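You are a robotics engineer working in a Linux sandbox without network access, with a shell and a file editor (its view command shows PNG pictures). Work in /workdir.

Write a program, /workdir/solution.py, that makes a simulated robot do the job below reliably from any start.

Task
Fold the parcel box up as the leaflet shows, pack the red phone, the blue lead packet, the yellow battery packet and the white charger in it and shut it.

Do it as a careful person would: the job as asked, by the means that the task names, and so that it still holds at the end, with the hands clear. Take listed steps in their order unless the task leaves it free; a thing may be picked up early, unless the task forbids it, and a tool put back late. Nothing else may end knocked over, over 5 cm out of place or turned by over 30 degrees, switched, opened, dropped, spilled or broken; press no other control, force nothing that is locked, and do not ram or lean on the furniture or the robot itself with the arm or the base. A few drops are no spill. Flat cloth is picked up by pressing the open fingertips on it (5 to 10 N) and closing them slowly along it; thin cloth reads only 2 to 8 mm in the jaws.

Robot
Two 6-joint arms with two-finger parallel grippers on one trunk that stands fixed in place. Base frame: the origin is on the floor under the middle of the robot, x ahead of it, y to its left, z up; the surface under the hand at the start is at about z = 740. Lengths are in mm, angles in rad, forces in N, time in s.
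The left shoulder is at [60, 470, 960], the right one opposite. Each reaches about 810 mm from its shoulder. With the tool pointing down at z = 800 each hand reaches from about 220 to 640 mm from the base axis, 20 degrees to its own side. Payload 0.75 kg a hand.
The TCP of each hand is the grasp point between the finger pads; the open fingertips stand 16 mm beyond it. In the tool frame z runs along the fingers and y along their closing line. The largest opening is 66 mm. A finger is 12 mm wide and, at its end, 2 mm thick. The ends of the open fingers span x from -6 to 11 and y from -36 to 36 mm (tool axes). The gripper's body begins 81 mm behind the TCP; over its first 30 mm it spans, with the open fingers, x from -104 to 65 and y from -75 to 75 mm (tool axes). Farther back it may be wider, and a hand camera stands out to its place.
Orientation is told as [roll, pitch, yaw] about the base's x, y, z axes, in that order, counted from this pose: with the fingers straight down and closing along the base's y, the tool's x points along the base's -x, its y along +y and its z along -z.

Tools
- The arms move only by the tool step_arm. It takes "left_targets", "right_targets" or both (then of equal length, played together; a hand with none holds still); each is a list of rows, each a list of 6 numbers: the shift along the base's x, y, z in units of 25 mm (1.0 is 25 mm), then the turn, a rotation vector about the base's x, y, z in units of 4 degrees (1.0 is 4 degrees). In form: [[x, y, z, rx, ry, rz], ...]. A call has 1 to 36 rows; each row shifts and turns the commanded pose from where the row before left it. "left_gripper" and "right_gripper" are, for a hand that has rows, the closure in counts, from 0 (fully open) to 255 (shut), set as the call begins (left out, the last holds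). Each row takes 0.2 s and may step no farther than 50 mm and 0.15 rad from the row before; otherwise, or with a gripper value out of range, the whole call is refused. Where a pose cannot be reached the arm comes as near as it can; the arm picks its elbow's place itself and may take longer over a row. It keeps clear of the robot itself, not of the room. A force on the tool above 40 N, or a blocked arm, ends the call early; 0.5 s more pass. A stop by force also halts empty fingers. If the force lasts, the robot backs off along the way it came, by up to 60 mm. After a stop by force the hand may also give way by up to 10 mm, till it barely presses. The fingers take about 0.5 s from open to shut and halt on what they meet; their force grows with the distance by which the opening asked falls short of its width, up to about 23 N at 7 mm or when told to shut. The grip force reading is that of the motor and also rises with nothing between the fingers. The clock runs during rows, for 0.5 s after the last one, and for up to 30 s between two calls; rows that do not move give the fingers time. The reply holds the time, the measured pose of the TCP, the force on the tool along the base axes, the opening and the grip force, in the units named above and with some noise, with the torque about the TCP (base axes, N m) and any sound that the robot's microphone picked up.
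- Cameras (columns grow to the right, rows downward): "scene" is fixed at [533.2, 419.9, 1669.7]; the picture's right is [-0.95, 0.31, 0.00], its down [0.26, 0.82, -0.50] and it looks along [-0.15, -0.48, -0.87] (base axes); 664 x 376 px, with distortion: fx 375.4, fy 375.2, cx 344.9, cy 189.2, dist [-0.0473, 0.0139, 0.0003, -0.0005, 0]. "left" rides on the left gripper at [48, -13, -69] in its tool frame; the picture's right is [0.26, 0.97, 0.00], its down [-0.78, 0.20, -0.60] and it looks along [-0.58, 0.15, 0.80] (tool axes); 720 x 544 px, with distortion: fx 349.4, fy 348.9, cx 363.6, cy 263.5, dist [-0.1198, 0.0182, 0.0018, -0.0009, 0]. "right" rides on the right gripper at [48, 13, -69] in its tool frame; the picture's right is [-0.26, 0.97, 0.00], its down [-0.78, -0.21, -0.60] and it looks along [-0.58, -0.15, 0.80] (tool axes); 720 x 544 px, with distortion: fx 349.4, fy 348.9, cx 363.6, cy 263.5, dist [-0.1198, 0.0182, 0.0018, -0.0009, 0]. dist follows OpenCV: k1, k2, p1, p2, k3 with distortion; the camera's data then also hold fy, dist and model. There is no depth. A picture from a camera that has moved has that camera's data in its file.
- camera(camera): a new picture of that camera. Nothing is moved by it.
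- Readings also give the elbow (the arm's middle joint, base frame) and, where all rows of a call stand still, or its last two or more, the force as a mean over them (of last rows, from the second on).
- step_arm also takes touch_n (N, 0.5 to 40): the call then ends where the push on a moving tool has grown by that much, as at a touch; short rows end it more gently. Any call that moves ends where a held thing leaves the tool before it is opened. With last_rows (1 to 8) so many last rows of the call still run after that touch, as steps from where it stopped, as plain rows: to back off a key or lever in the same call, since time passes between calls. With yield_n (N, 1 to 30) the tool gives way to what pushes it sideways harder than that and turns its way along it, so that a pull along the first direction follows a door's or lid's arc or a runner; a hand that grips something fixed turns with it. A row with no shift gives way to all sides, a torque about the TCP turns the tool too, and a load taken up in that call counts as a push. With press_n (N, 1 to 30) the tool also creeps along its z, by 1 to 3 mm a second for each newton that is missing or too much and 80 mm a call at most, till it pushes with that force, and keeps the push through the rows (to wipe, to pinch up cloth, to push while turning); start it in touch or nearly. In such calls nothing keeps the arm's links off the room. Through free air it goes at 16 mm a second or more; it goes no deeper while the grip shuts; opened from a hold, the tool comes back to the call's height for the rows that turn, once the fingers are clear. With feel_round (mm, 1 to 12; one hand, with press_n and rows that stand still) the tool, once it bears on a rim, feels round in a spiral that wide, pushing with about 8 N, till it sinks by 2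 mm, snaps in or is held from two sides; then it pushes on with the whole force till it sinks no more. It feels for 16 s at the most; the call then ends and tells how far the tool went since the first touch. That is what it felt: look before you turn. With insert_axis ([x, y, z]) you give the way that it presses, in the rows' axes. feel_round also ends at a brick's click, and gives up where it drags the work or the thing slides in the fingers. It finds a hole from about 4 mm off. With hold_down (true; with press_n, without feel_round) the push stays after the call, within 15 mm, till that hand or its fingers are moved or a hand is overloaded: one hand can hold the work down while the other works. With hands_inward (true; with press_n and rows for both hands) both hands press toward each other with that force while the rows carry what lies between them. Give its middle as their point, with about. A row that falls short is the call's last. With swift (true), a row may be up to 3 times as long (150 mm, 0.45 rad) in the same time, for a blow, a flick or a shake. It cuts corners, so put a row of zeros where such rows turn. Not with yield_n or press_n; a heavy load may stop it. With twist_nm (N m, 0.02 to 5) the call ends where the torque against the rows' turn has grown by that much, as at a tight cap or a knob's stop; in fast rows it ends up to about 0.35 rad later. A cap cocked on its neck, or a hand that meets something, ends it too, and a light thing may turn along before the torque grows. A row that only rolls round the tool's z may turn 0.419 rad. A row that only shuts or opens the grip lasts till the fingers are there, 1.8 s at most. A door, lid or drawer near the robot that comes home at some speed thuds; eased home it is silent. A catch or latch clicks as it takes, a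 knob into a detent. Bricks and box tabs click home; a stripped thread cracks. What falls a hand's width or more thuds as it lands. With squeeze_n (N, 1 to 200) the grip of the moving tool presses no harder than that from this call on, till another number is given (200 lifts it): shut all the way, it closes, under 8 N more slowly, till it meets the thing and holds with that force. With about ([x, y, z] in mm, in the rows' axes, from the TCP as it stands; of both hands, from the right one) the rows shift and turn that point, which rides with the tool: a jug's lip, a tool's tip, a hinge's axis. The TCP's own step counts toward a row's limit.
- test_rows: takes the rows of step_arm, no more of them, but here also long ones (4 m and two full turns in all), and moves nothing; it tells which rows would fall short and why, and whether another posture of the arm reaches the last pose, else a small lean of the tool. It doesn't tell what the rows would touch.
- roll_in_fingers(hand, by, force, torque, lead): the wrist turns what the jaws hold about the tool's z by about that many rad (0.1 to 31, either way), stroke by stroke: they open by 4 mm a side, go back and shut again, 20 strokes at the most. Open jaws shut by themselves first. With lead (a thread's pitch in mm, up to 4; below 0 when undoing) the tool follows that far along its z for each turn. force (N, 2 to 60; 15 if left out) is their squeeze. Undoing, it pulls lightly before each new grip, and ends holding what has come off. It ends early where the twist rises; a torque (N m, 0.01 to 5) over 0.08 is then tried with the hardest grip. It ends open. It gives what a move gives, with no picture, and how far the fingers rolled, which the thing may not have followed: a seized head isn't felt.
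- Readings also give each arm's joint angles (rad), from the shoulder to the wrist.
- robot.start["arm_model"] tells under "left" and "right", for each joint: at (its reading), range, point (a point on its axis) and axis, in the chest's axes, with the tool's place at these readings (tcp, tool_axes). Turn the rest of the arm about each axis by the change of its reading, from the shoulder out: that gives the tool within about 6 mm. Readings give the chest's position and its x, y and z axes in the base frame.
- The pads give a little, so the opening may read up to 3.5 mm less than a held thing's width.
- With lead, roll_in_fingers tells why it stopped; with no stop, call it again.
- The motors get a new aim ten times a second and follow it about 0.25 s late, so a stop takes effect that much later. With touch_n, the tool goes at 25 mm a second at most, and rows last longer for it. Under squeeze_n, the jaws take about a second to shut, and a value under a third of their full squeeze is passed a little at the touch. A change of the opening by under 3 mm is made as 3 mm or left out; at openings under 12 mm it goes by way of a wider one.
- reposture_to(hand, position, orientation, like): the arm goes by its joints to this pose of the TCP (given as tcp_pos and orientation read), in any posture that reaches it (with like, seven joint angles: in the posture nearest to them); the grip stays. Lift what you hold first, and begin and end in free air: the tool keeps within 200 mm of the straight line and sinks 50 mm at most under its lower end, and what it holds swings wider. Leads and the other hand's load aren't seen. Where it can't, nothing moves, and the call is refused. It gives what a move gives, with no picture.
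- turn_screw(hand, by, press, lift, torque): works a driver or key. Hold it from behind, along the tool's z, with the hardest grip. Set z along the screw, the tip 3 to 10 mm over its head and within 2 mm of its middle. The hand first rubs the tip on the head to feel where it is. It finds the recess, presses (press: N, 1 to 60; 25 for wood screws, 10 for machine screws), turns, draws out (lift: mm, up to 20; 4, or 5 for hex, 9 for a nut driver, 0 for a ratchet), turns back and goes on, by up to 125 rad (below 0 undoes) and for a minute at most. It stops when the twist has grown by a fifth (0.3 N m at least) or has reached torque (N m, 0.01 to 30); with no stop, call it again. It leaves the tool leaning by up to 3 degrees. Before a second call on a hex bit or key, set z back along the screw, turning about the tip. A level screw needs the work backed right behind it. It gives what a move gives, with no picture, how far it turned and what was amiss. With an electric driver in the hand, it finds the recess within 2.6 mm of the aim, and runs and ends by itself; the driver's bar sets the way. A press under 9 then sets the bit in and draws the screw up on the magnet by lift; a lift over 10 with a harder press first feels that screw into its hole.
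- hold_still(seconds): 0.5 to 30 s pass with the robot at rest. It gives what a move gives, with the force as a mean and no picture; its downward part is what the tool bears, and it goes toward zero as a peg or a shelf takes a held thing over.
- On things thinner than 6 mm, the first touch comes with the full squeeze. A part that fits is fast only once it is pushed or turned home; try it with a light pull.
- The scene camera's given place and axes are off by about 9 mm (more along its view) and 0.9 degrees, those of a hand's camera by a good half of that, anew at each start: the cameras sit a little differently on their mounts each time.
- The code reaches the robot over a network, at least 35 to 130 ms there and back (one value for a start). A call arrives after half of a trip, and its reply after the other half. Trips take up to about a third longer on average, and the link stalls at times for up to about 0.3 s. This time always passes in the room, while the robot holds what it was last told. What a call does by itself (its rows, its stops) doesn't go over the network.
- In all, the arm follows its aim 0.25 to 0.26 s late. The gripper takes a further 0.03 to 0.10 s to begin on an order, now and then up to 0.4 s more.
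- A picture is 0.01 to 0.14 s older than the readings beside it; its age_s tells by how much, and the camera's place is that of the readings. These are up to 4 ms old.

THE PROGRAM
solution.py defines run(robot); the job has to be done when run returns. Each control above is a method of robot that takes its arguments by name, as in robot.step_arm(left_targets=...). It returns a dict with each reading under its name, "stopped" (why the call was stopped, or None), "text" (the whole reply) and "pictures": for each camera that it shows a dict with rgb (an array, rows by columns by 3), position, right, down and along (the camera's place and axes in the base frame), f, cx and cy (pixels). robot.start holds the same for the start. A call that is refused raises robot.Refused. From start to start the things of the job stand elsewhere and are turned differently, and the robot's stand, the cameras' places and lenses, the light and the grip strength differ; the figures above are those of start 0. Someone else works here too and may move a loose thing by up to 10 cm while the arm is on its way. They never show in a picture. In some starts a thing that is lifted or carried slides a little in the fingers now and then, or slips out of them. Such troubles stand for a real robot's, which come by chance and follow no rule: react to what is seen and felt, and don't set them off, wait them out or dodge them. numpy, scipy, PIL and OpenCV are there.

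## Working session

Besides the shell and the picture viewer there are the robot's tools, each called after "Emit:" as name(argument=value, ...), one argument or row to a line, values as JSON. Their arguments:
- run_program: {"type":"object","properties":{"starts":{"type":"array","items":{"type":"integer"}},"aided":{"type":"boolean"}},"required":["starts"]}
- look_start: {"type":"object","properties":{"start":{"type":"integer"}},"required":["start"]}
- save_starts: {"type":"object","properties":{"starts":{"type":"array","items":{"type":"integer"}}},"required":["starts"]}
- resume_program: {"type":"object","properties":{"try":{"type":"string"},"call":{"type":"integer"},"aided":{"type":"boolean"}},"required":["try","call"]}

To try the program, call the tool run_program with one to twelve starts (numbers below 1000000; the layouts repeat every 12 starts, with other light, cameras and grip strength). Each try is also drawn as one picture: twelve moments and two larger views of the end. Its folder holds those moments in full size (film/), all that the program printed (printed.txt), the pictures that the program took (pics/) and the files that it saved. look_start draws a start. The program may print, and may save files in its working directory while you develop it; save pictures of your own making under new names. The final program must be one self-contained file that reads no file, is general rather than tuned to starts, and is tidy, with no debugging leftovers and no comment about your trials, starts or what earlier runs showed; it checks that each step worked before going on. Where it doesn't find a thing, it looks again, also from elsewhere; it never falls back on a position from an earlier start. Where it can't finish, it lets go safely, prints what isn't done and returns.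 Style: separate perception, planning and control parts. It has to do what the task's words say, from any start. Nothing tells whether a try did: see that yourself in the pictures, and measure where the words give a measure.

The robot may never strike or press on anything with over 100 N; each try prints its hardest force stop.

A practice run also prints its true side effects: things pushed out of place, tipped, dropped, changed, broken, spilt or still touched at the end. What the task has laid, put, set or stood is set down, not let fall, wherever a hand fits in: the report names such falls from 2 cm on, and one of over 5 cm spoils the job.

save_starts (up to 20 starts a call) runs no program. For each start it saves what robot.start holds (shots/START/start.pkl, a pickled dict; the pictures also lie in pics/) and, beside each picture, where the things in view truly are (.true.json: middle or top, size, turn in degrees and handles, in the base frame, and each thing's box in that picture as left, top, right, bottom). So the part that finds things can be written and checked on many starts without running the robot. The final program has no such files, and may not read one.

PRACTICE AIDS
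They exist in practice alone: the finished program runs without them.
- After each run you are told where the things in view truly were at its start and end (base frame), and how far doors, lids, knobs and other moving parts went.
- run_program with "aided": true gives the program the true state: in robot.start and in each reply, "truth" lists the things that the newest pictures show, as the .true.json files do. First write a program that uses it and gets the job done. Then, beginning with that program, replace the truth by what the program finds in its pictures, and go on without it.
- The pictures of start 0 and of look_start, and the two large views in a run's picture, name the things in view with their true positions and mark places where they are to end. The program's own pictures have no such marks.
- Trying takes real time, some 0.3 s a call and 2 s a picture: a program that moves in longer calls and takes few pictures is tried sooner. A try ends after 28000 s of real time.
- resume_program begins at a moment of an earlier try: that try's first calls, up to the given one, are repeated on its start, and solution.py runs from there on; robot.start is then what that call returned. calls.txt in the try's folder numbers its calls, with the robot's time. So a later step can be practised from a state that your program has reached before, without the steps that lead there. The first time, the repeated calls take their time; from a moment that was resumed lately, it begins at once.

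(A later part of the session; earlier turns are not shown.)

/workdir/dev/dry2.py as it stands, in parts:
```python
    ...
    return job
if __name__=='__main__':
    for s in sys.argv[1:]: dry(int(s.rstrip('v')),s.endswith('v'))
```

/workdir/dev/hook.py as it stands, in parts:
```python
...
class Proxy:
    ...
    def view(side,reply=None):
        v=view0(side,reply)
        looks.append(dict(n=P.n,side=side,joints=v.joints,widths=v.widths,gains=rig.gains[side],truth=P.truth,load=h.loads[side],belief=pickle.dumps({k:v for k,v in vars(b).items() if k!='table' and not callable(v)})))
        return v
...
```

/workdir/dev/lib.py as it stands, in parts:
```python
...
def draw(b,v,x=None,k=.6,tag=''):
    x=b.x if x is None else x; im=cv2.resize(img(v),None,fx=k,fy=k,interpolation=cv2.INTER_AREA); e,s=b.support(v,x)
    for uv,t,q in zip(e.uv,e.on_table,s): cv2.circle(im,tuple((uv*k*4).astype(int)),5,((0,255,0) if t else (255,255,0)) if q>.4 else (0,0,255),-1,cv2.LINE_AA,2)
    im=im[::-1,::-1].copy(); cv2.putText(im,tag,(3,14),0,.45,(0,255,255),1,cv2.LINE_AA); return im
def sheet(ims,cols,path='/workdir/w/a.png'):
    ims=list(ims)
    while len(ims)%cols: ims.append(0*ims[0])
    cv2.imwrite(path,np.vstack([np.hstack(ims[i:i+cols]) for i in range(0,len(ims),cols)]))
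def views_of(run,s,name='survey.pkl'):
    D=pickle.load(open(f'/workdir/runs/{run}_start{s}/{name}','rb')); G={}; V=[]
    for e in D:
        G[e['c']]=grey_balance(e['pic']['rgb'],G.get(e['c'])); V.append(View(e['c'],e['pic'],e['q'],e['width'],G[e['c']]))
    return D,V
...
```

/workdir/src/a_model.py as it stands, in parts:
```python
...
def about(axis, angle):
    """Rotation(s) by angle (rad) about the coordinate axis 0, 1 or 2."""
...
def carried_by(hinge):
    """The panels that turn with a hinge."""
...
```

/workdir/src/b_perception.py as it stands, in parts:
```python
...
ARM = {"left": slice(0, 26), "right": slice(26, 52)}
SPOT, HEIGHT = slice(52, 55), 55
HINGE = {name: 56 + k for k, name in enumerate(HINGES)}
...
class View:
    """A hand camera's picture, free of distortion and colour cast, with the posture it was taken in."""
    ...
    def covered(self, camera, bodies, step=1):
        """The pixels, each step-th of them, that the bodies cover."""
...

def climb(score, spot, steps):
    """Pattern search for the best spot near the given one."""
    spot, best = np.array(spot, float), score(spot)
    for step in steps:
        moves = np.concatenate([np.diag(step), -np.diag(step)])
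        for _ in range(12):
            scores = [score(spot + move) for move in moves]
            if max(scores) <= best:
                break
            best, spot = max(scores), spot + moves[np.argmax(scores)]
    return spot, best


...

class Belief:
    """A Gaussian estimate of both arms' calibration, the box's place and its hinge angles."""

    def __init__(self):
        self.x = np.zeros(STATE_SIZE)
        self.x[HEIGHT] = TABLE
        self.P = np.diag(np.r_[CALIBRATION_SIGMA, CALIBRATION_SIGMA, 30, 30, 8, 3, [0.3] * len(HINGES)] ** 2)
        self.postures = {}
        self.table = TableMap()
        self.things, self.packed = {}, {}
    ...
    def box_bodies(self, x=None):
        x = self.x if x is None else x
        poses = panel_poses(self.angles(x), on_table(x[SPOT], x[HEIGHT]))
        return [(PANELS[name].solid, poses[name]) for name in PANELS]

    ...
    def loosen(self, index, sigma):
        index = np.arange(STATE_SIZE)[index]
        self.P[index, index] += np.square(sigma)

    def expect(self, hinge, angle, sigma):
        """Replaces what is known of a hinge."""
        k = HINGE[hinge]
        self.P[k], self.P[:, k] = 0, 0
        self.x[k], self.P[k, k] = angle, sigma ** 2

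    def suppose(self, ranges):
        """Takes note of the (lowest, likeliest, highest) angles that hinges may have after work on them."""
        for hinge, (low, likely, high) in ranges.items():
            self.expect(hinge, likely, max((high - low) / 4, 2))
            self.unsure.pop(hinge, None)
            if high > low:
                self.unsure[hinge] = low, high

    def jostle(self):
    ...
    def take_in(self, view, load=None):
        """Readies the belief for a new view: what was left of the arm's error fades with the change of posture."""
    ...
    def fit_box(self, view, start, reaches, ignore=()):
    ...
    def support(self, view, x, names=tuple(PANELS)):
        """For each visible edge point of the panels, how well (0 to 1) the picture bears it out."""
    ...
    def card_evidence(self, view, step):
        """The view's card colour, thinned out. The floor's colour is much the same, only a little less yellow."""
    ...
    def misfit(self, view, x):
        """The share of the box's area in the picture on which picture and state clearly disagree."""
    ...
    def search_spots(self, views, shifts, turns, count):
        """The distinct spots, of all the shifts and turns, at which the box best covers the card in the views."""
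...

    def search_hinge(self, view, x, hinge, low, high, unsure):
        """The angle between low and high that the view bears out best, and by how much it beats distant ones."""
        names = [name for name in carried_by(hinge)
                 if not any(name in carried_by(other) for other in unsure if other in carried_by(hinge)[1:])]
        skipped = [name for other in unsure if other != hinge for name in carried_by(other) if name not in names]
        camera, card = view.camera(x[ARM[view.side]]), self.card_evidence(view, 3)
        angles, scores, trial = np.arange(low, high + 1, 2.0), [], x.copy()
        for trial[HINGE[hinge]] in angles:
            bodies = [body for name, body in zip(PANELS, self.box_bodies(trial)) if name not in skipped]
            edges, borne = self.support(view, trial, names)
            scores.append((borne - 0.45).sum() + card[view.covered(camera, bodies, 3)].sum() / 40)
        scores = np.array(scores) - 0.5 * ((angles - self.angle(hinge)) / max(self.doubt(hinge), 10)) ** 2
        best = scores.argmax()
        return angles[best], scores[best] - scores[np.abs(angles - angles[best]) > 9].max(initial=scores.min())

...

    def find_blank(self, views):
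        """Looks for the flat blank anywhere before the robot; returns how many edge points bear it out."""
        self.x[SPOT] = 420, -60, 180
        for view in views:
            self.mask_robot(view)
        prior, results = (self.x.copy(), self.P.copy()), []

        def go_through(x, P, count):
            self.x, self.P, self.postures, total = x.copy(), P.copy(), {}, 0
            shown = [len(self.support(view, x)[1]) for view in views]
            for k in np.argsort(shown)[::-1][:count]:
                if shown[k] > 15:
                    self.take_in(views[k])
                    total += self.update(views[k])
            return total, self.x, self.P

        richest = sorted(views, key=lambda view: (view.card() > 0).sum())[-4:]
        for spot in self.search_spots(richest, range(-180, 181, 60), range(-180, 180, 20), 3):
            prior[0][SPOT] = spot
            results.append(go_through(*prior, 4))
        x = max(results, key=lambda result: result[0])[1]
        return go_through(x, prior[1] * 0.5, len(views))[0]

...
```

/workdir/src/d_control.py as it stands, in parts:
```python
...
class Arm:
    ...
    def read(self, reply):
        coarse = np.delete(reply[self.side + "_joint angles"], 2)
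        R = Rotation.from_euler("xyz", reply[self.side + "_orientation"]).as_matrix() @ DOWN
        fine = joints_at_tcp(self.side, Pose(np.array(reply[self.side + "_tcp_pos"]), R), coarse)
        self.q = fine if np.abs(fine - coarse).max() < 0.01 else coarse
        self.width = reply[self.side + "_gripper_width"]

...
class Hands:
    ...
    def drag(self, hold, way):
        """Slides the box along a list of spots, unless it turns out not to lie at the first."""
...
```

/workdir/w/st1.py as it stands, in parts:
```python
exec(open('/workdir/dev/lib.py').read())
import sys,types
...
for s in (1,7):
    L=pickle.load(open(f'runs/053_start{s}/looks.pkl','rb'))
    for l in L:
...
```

View /workdir/w/a.png

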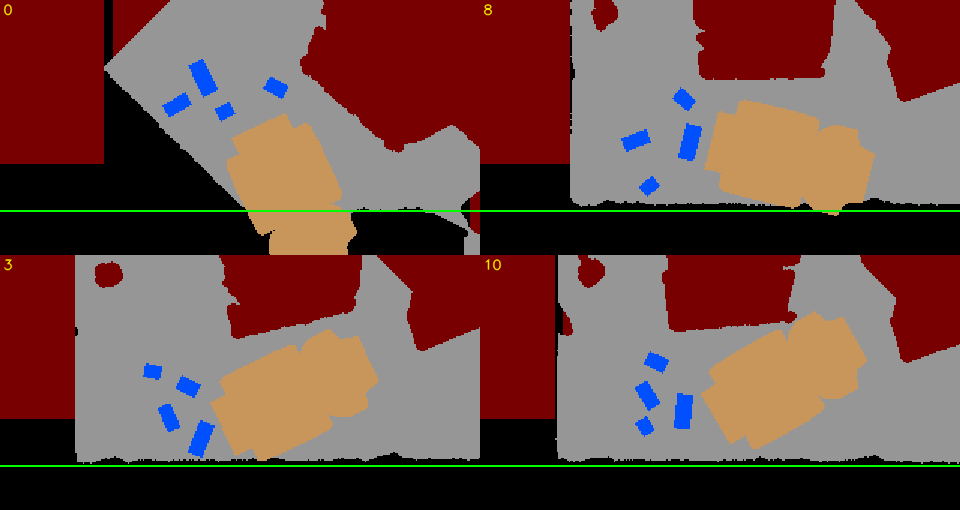

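```bash
cd /workdir
python - <<'E'
import re
p='/workdir/src/b_perception.py'; s=open(p).read()
s=s.replace('''def climb(score, spot, steps):
    """Pattern search for the best spot near the given one."""
    spot, best = np.array(spot, float), score(spot)
    for step in steps:
        moves = np.concatenate([np.diag(step), -np.diag(step)])
''','''def climb(score, spot, steps, directions=np.eye(3)):
    """Pattern search for the best spot near the given one."""
    spot = np.array(spot, float)
    best = score(spot)
    for step in steps:
        moves = np.concatenate([directions, -directions]) * step
''')
s=s.replace('''                self.unsure[hinge] = low, high
''','''                self.unsure[hinge] = Guess(low, high, likely, 0.0)
''')
s=s.replace('''class Belief:
''','''# The range of a hinge that has yet to be seen, the angle that the views so far point to, and how strongly.
Guess = namedtuple("Guess", "low high angle credit")


class Belief:
''')
a=s.index('    def search_hinge('); b=s.index('    def find_blank(')
s=s[:a]+'''    def search_hinges(self, view, x, hinges):
        """The angles of linked hinges that the view bears out best, and by how much each beats distant ones."""
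        index = [HINGE[hinge] for hinge in hinges]
        names = {name for hinge in hinges for name in carried_by(hinge)}
        low, high = np.array([self.unsure[hinge][:2] for hinge in hinges]).T
        camera, card = view.camera(x[ARM[view.side]]), self.card_evidence(view, 3)
        trial, tried = x.copy(), {}

        def score(angles):
            key = tuple(np.round(angles, 2))
            if (angles < low).any() or (angles > high).any():
                return -np.inf
            if key not in tried:
                trial[index], surprise = angles, angles - self.x[index]
                tried[key] = ((self.support(view, trial, names)[1] - 0.45).sum()
                              + card[view.covered(camera, self.box_bodies(trial), 3)].sum() / 40
                              + (1.5 * np.exp(-0.5 * (surprise / 7) ** 2) - 0.5 * (surprise / 30) ** 2).sum())
            return tried[key]

        each = (len(hinges) * 90 / np.prod(high - low)) ** (1 / len(hinges))
        grid = itertools.product(*(np.linspace(a, b, int((b - a) * min(each, 0.4)) + 2) for a, b in zip(low, high)))
        carries = np.array([[other in carried_by(hinge) for other in hinges] for hinge in hinges], float)
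        starts = [np.clip(self.x[index], low, high), *sorted(map(np.array, grid), key=score)[-len(hinges) - 1:]]
        best = max((climb(score, start, (4, 2, 1), np.linalg.inv(carries))[0] for start in starts), key=score)
        for move in np.concatenate([np.eye(len(hinges)), np.linalg.inv(carries)]):
            score(best + 10 * move), score(best - 10 * move)
        distant, scores = np.abs(np.array(list(tried)) - best) > 9, np.array(list(tried.values()))
        return best, [score(best) - scores[far].max(initial=score(best) - 9) for far in distant.T]

    def settle_hinges(self, view, x):
        """Sets the unsure hinges in x as the view suggests; returns the guesses for those that remain unsure."""
        guesses = {}
        for root in (name for name in HINGES if PANELS[name].parent == "base"):
            hinges = [name for name in carried_by(root) if name in self.unsure]
            for hinge, angle, lead in zip(hinges, *self.search_hinges(view, x, hinges)) if hinges else ():
                guess, x[HINGE[hinge]] = self.unsure[hinge], angle
                credit = lead + guess.credit * (1 if abs(angle - guess.angle) < 9 else -1)
                if credit > 2.5:
                    self.expect(hinge, angle, 4)
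                else:
                    guesses[hinge] = guess._replace(angle=angle if credit > 0 else guess.angle, credit=abs(credit))
        return guesses

    def update(self, view, search=False):
        """Corrects the belief by a view; returns how many edge points bear the result out, none if it fits badly.

        With search, a box that isn't where it was expected is looked for round about."""
        saved = self.x.copy(), self.P.copy()
        for lost in (False, True)[:1 + search]:
            if lost:
                self.x[SPOT] = self.search_spots([view], (-80, -40, 0, 40, 80), (-16, 0, 16), 1)[0]
                self.loosen(SPOT, (15, 15, 5))
            x, guesses, reaches = self.x, {}, (28, 18, 11, 7, 4, 3)
            if self.unsure:
                x = self.fit_box(view, x, (24, 14, 8, 5), [name for hinge in self.unsure for name in carried_by(hinge)])[0]
                guesses, reaches = self.settle_hinges(view, x), (10, 6, 4, 3)
            loose = [name for hinge in guesses for name in carried_by(hinge)]
            x, P = self.fit_box(view, x, reaches, loose)
            edges, borne = self.support(view, x, [name for name in PANELS if name not in loose])
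            outline = borne[edges.on_table]
            if (self.misfit(view, x) < (0.15 if loose else 0.04) and outline.sum() + 2 > 0.7 * len(outline)
                    and borne.sum() >= 30 * lost):
                self.x, self.P, self.unsure = x, P, guesses
                return borne.sum()
            self.x, self.P = saved[0].copy(), saved[1].copy()
        return 0

'''+s[b:]
s=s.replace("total += self.update(views[k])","total += self.update(views[k], True)")
open(p,'w').write(s)
E
cat > dev/relook.py <<'E'
"""replays logged looks: relook.py RUN_startS [n,n,...|u|all] [draw]"""
exec(open('/workdir/dev/lib.py').read())
import types,json,zlib,os
m=sys.modules['prog']=types.ModuleType('prog'); m.__dict__.update(globals())
def short(k): return ''.join(w[0] for w in k.split()) if ' ' in k else k
def load(run):
    d=f'/workdir/runs/{run}'; L=pickle.load(open(d+'/looks.pkl','rb'))
    f=sorted(glob.glob(d+'/task*.z'),key=os.path.getmtime)[-1]; table=pickle.loads(zlib.decompress(open(f,'rb').read()))[1][2]
    pics=sorted(glob.glob(d+'/pics/*.png')); pics=[p for p in pics if 'scene' not in p]
    return d,L,table
def look_of(d,l,table):
    cands=[f for f in glob.glob(f"{d}/pics/*_{l['side']}.json") if abs(int(os.path.basename(f).split('_')[0])-l['n']-OFF.get(d,0))<=0]
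    if not cands: return None,None
    pic=json.load(open(cands[0])); pic['rgb']=cv2.imread(cands[0][:-4]+'png')[:,:,::-1].copy()
    v=View(l['side'],pic,l['joints'],l['widths'],l['gains']); b=Belief(); vars(b).update(pickle.loads(l['belief'])); vars(b.table).update(table)
    for k,g in b.unsure.items():
        if len(g)==2: b.unsure[k]=Guess(*g,b.angle(k),0.)
    return v,b
OFF={}
def report(b,T,keys): return ' '.join(f"{short(k)}={T[k]['now'] if k in T else np.nan:.0f}({b.angle(k):.0f}"+(f"?{b.unsure[k].angle:.0f}:{b.unsure[k].credit:.1f}" if k in b.unsure else '')+')' for k in keys)
if __name__=='__main__':
    d,L,table=load(sys.argv[1]); sel=sys.argv[2]; ims=[]
    for l in L:
        if sel not in('u','all') and l['n'] not in eval(sel+','): continue
        if sel=='u' and not pickle.loads(l['belief'])['unsure'] or l['n']<15: continue
        v,b=look_of(d,l,table)
        if v is None: print(l['n'],'no picture'); continue
        keys=list(b.unsure); t=time.process_time(); b.take_in(v,l['load']); r=b.update(v); T=l['truth']
        keys+=[k for k in HINGES if k in T and k not in keys and abs(T[k]['now']-b.angle(k))>4]
        print(l['n'],l['side'][0],f'{r:.0f}',report(b,T,keys),f't{time.process_time()-t:.1f}',flush=True)
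        if len(sys.argv)>3: ims.append(draw(b,v,tag=str(l['n'])))
    if ims: sheet(ims,min(3,len(ims)))
E
ls runs/053_start7/pics | head -30 | tr '\n' ' '; cat runs/053_start7/pics/$(ls runs/053_start7/pics | grep json | tail -1) | head -c 700; python - <<'E'
import pickle,sys,types
exec(open('/workdir/dev/lib.py').read())
m=sys.modules['prog']=types.ModuleType('prog'); m.__dict__.update(globals())
print([l['n'] for l in pickle.load(open('/workdir/runs/053_start7/looks.pkl','rb'))][:20])
E
```

```text
000_left.json 000_left.png 000_right.json 000_right.png 000_scene.json 000_scene.png 003_right.json 003_right.png 005_right.json 005_right.png 008_right.json 008_right.png 010_left.json 010_left.png 013_left.json 013_left.png 015_left.json 015_left.png 018_left.json 018_left.png 021_right.json 021_right.png 025_right.json 025_right.png 032_right.json 032_right.png 033_right.json 033_right.png 035_right.json 035_right.png {"position": [300.4, -98.5, 1080.6], "right": [0.3195, 0.9461, -0.0541], "down": [0.7417, -0.2142, 0.6356], "along": [0.5897, -0.2432, -0.7701], "f": 349.4, "cx": 363.6, "cy": 263.5, "fy": 348.9, "dist": [-0.1198, 0.0182, 0.0018, -0.0009, 0], "model": "radial", "age_s": 0.045}[0, 0, 2, 4, 6, 8, 10, 12, 14, 16, 19, 24, 25, 27, 32, 33, 35, 40, 41, 43]
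```

```bash
cd /workdir && for s in 1 7; do ls runs/053_start$s/pics | grep png | sed 's/.png//' | tr '\n' ' '; echo; done; sed -n 1,12p runs/053_start7/calls.txt; du -sh runs; df -h /workdir | tail -1
```

```text
000_left 000_right 000_scene 003_right 005_right 008_right 010_left 013_left 015_left 018_left 019_left 023_left 028_right 037_right 039_right 052_right 056_right 059_right 065_right 069_left 072_left 077_right 085_right 087_right 101_right 104_left 107_left 112_right 121_right 123_right 125_right 128_right 130_right 139_right 141_right 144_right 147_right 152_right 155_right 159_left 167_left 170_left 173_right 175_right 181_right 183_right 188_left 196_left 198_left 200_left 202_right 204_right 209_left 216_left 224_left 231_left 233_left 240_left 242_left 249_left 251_left 253_right 255_right 259_left 276_left 277_right 281_right 285_left 301_right 312_left 313_left 317_left 320_left 322_left 324_left 326_left 328_left 332_right 339_left 340_left 344_left 346_left 349_right 351_right 356_right 358_left 362_left 366_right 373_right 375_right 383_right 385_right 
000_left 000_right 000_scene 003_right 005_right 008_right 010_left 013_left 015_left 018_left 021_right 025_right 032_right 033_right 035_right 042_right 043_right 045_right 052_right 053_right 055_right 062_right 065_left 069_left 074_right 082_right 084_right 096_right 098_left 102_left 107_right 115_left 116_left 119_left 124_right 139_right 141_left 143_left 149_right 158_right 160_right 168_right 170_right 174_right 176_right 182_right 184_right 188_left 196_left 198_left 201_left 203_left 205_left 213_left 215_left 217_right 219_right 224_left 231_left 239_left 241_left 248_left 250_left 256_left 258_left 260_left 263_right 265_right 269_left 285_right 296_left 297_left 299_left 303_right 310_right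 313_right 315_right 317_right 319_right 327_right 329_right 
1 8.3 s step_arm
2 8.4 s camera
3 12.4 s step_arm
4 12.5 s camera
5 20.5 s step_arm
6 20.6 s camera
7 24.9 s step_arm
8 24.9 s camera
9 27.8 s step_arm
10 27.8 s camera
11 32.2 s step_arm
12 32.2 s camera
1.5G	runs
/dev/vda        252G  2.9G   79G   4% /
```

```bash
cd /workdir && python - <<'E'
p='dev/relook.py'; s=open(p).read()
s=s.replace("""    return d,L,table
""","""    for l,f in zip(L[::-1],pics[::-1]): l['file']=f[:-3]+'json'; assert l['side'] in f
    return d,L,table
""")
a=s.index("    cands=["); b=s.index("    pic=json")
s=s[:a]+"    cands=[l['file']]\n"+s[b:]
open(p,'w').write(s)
E
(python dev/relook.py 053_start7 u > w/o7.txt 2>&1 &  python dev/relook.py 053_start1 u > w/o1.txt 2>&1; wait); cat w/o7.txt w/o1.txt
```

```text
64 r 57 rs=16(15) t0.2
76 r 86 rs=88(89) rbe=-20(-21) rfe=-20(-20?-20:1.0) t1.8
78 l 56 rfe=-20(-20?-20:1.2) t0.2
81 l 65 rfe=-20(-20?-20:1.0) t0.2
85 r 73 rfe=-20(-20?-20:1.0) t0.2
92 l 77 rfe=-20(-19) ls=6(8) t0.4
113 r 101 ls=90(89) lbe=-34(-35) lfe=-34(-20?-20:1.0) t1.7
115 l 98 lfe=-34(-33) t0.3
129 r 73 rs=89(89) rbe=91(92) t1.1
138 r 80 ls=90(90) lbe=88(89?93:2.0) t1.1
140 r 125 lbe=88(90) t0.5
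163 l 59 rs=89(89) rfe=91(89?89:1.0) t0.9
165 l 137 rfe=91(89?92:2.0) t0.7
167 l 142 rfe=91(91) t0.7
169 l 124 rfe=91(91) t0.5
178 l 54 ls=90(91) lfe=90(89?89:1.0) t1.2
180 l 113 lfe=90(89?82:2.2) t0.6
195 l 37 iw=7(5) lfe=90(86) t0.2
202 l 39 iw=11(9) lfe=90(86) t0.2
210 l 43 wt=12(11) iw=91(90) t0.5
212 l 66 wt=12(12) t0.1
218 l 59 fw=45(44) iw=29(29) t1.0
220 l 0 fw=45(46?46:0.0) t0.3
222 l 219 fw=45(44) t0.4
255 l 27 fw=90(89) t0.2
269 r 11 flap=16(14?12:2.1) t0.2
271 r 48 flap=nan(14?16:1.6) t0.2
273 r 25 flap=16(14?10:1.3) t0.2
275 r 56 flap=nan(14) t0.3
284 r 84 bw=41(42) lid=nan(15) flap=17(16) t2.1
286 r 106 bw=41(40) lid=nan(18) flap=17(18) t2.5
28 r 51 rs=15(16) t0.2
40 r 70 rs=88(87) rbe=-17(-20?-20:2.4) rfe=-17(-16) t2.1
66 r 68 ls=11(10) t0.2
80 r 98 ls=90(89) lbe=-33(-35) lfe=-34(-20?-20:1.0) t1.7
82 l 81 lfe=-34(-33) t0.4
96 r 51 rs=88(88) rbe=91(89?89:1.0) t1.1
98 r 134 rbe=91(89?89:1.0) t0.5
100 r 127 rbe=91(92) t0.7
102 r 99 rbe=91(77) t0.4
111 r 68 ls=90(90) lbe=88(89?89:1.0) t1.1
113 r 121 lbe=88(89) t0.7
136 l 60 rs=88(88) rfe=90(89?89:1.0) t0.9
138 l 145 rfe=90(90) t0.4
161 l 52 ls=91(91) lfe=89(89?89:1.0) t1.0
163 l 117 lfe=89(89?89:1.4) t0.4
165 l 112 lfe=89(88) t0.6
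180 l 42 iw=6(4) t0.2
187 l 41 iw=9(6) t0.2
194 l 42 iw=13(11) t0.2
202 l 47 wt=12(11) iw=91(90) t0.5
204 l 67 wt=12(10) t0.1
210 l 63 fw=44(43) iw=31(31) t1.0
212 l 110 fw=44(45) t0.4
236 l 0 fw=49(90?90:0.0) wt=11(57) iw=41(122) t0.4
270 l 19 fw=88(71) wt=45(84) iw=110(96) t0.2
296 l 73 bw=-0(0?0:1.0) lid=nan(-0?-0:1.0) t0.8
297 l 73 bw=-0(0?0:1.0) lid=nan(-0?-0:1.0) t0.8
300 l 165 bw=-0(-0) lid=nan(-0) t1.3
302 l 119 bw=-0(2) t0.5
328 r 10 flap=15(14?11:2.1) t0.2
337 r 73 bw=42(43) lid=nan(15) flap=17(16) t2.0
339 r 123 bw=42(40) lid=nan(18) flap=nan(19) t2.8
```

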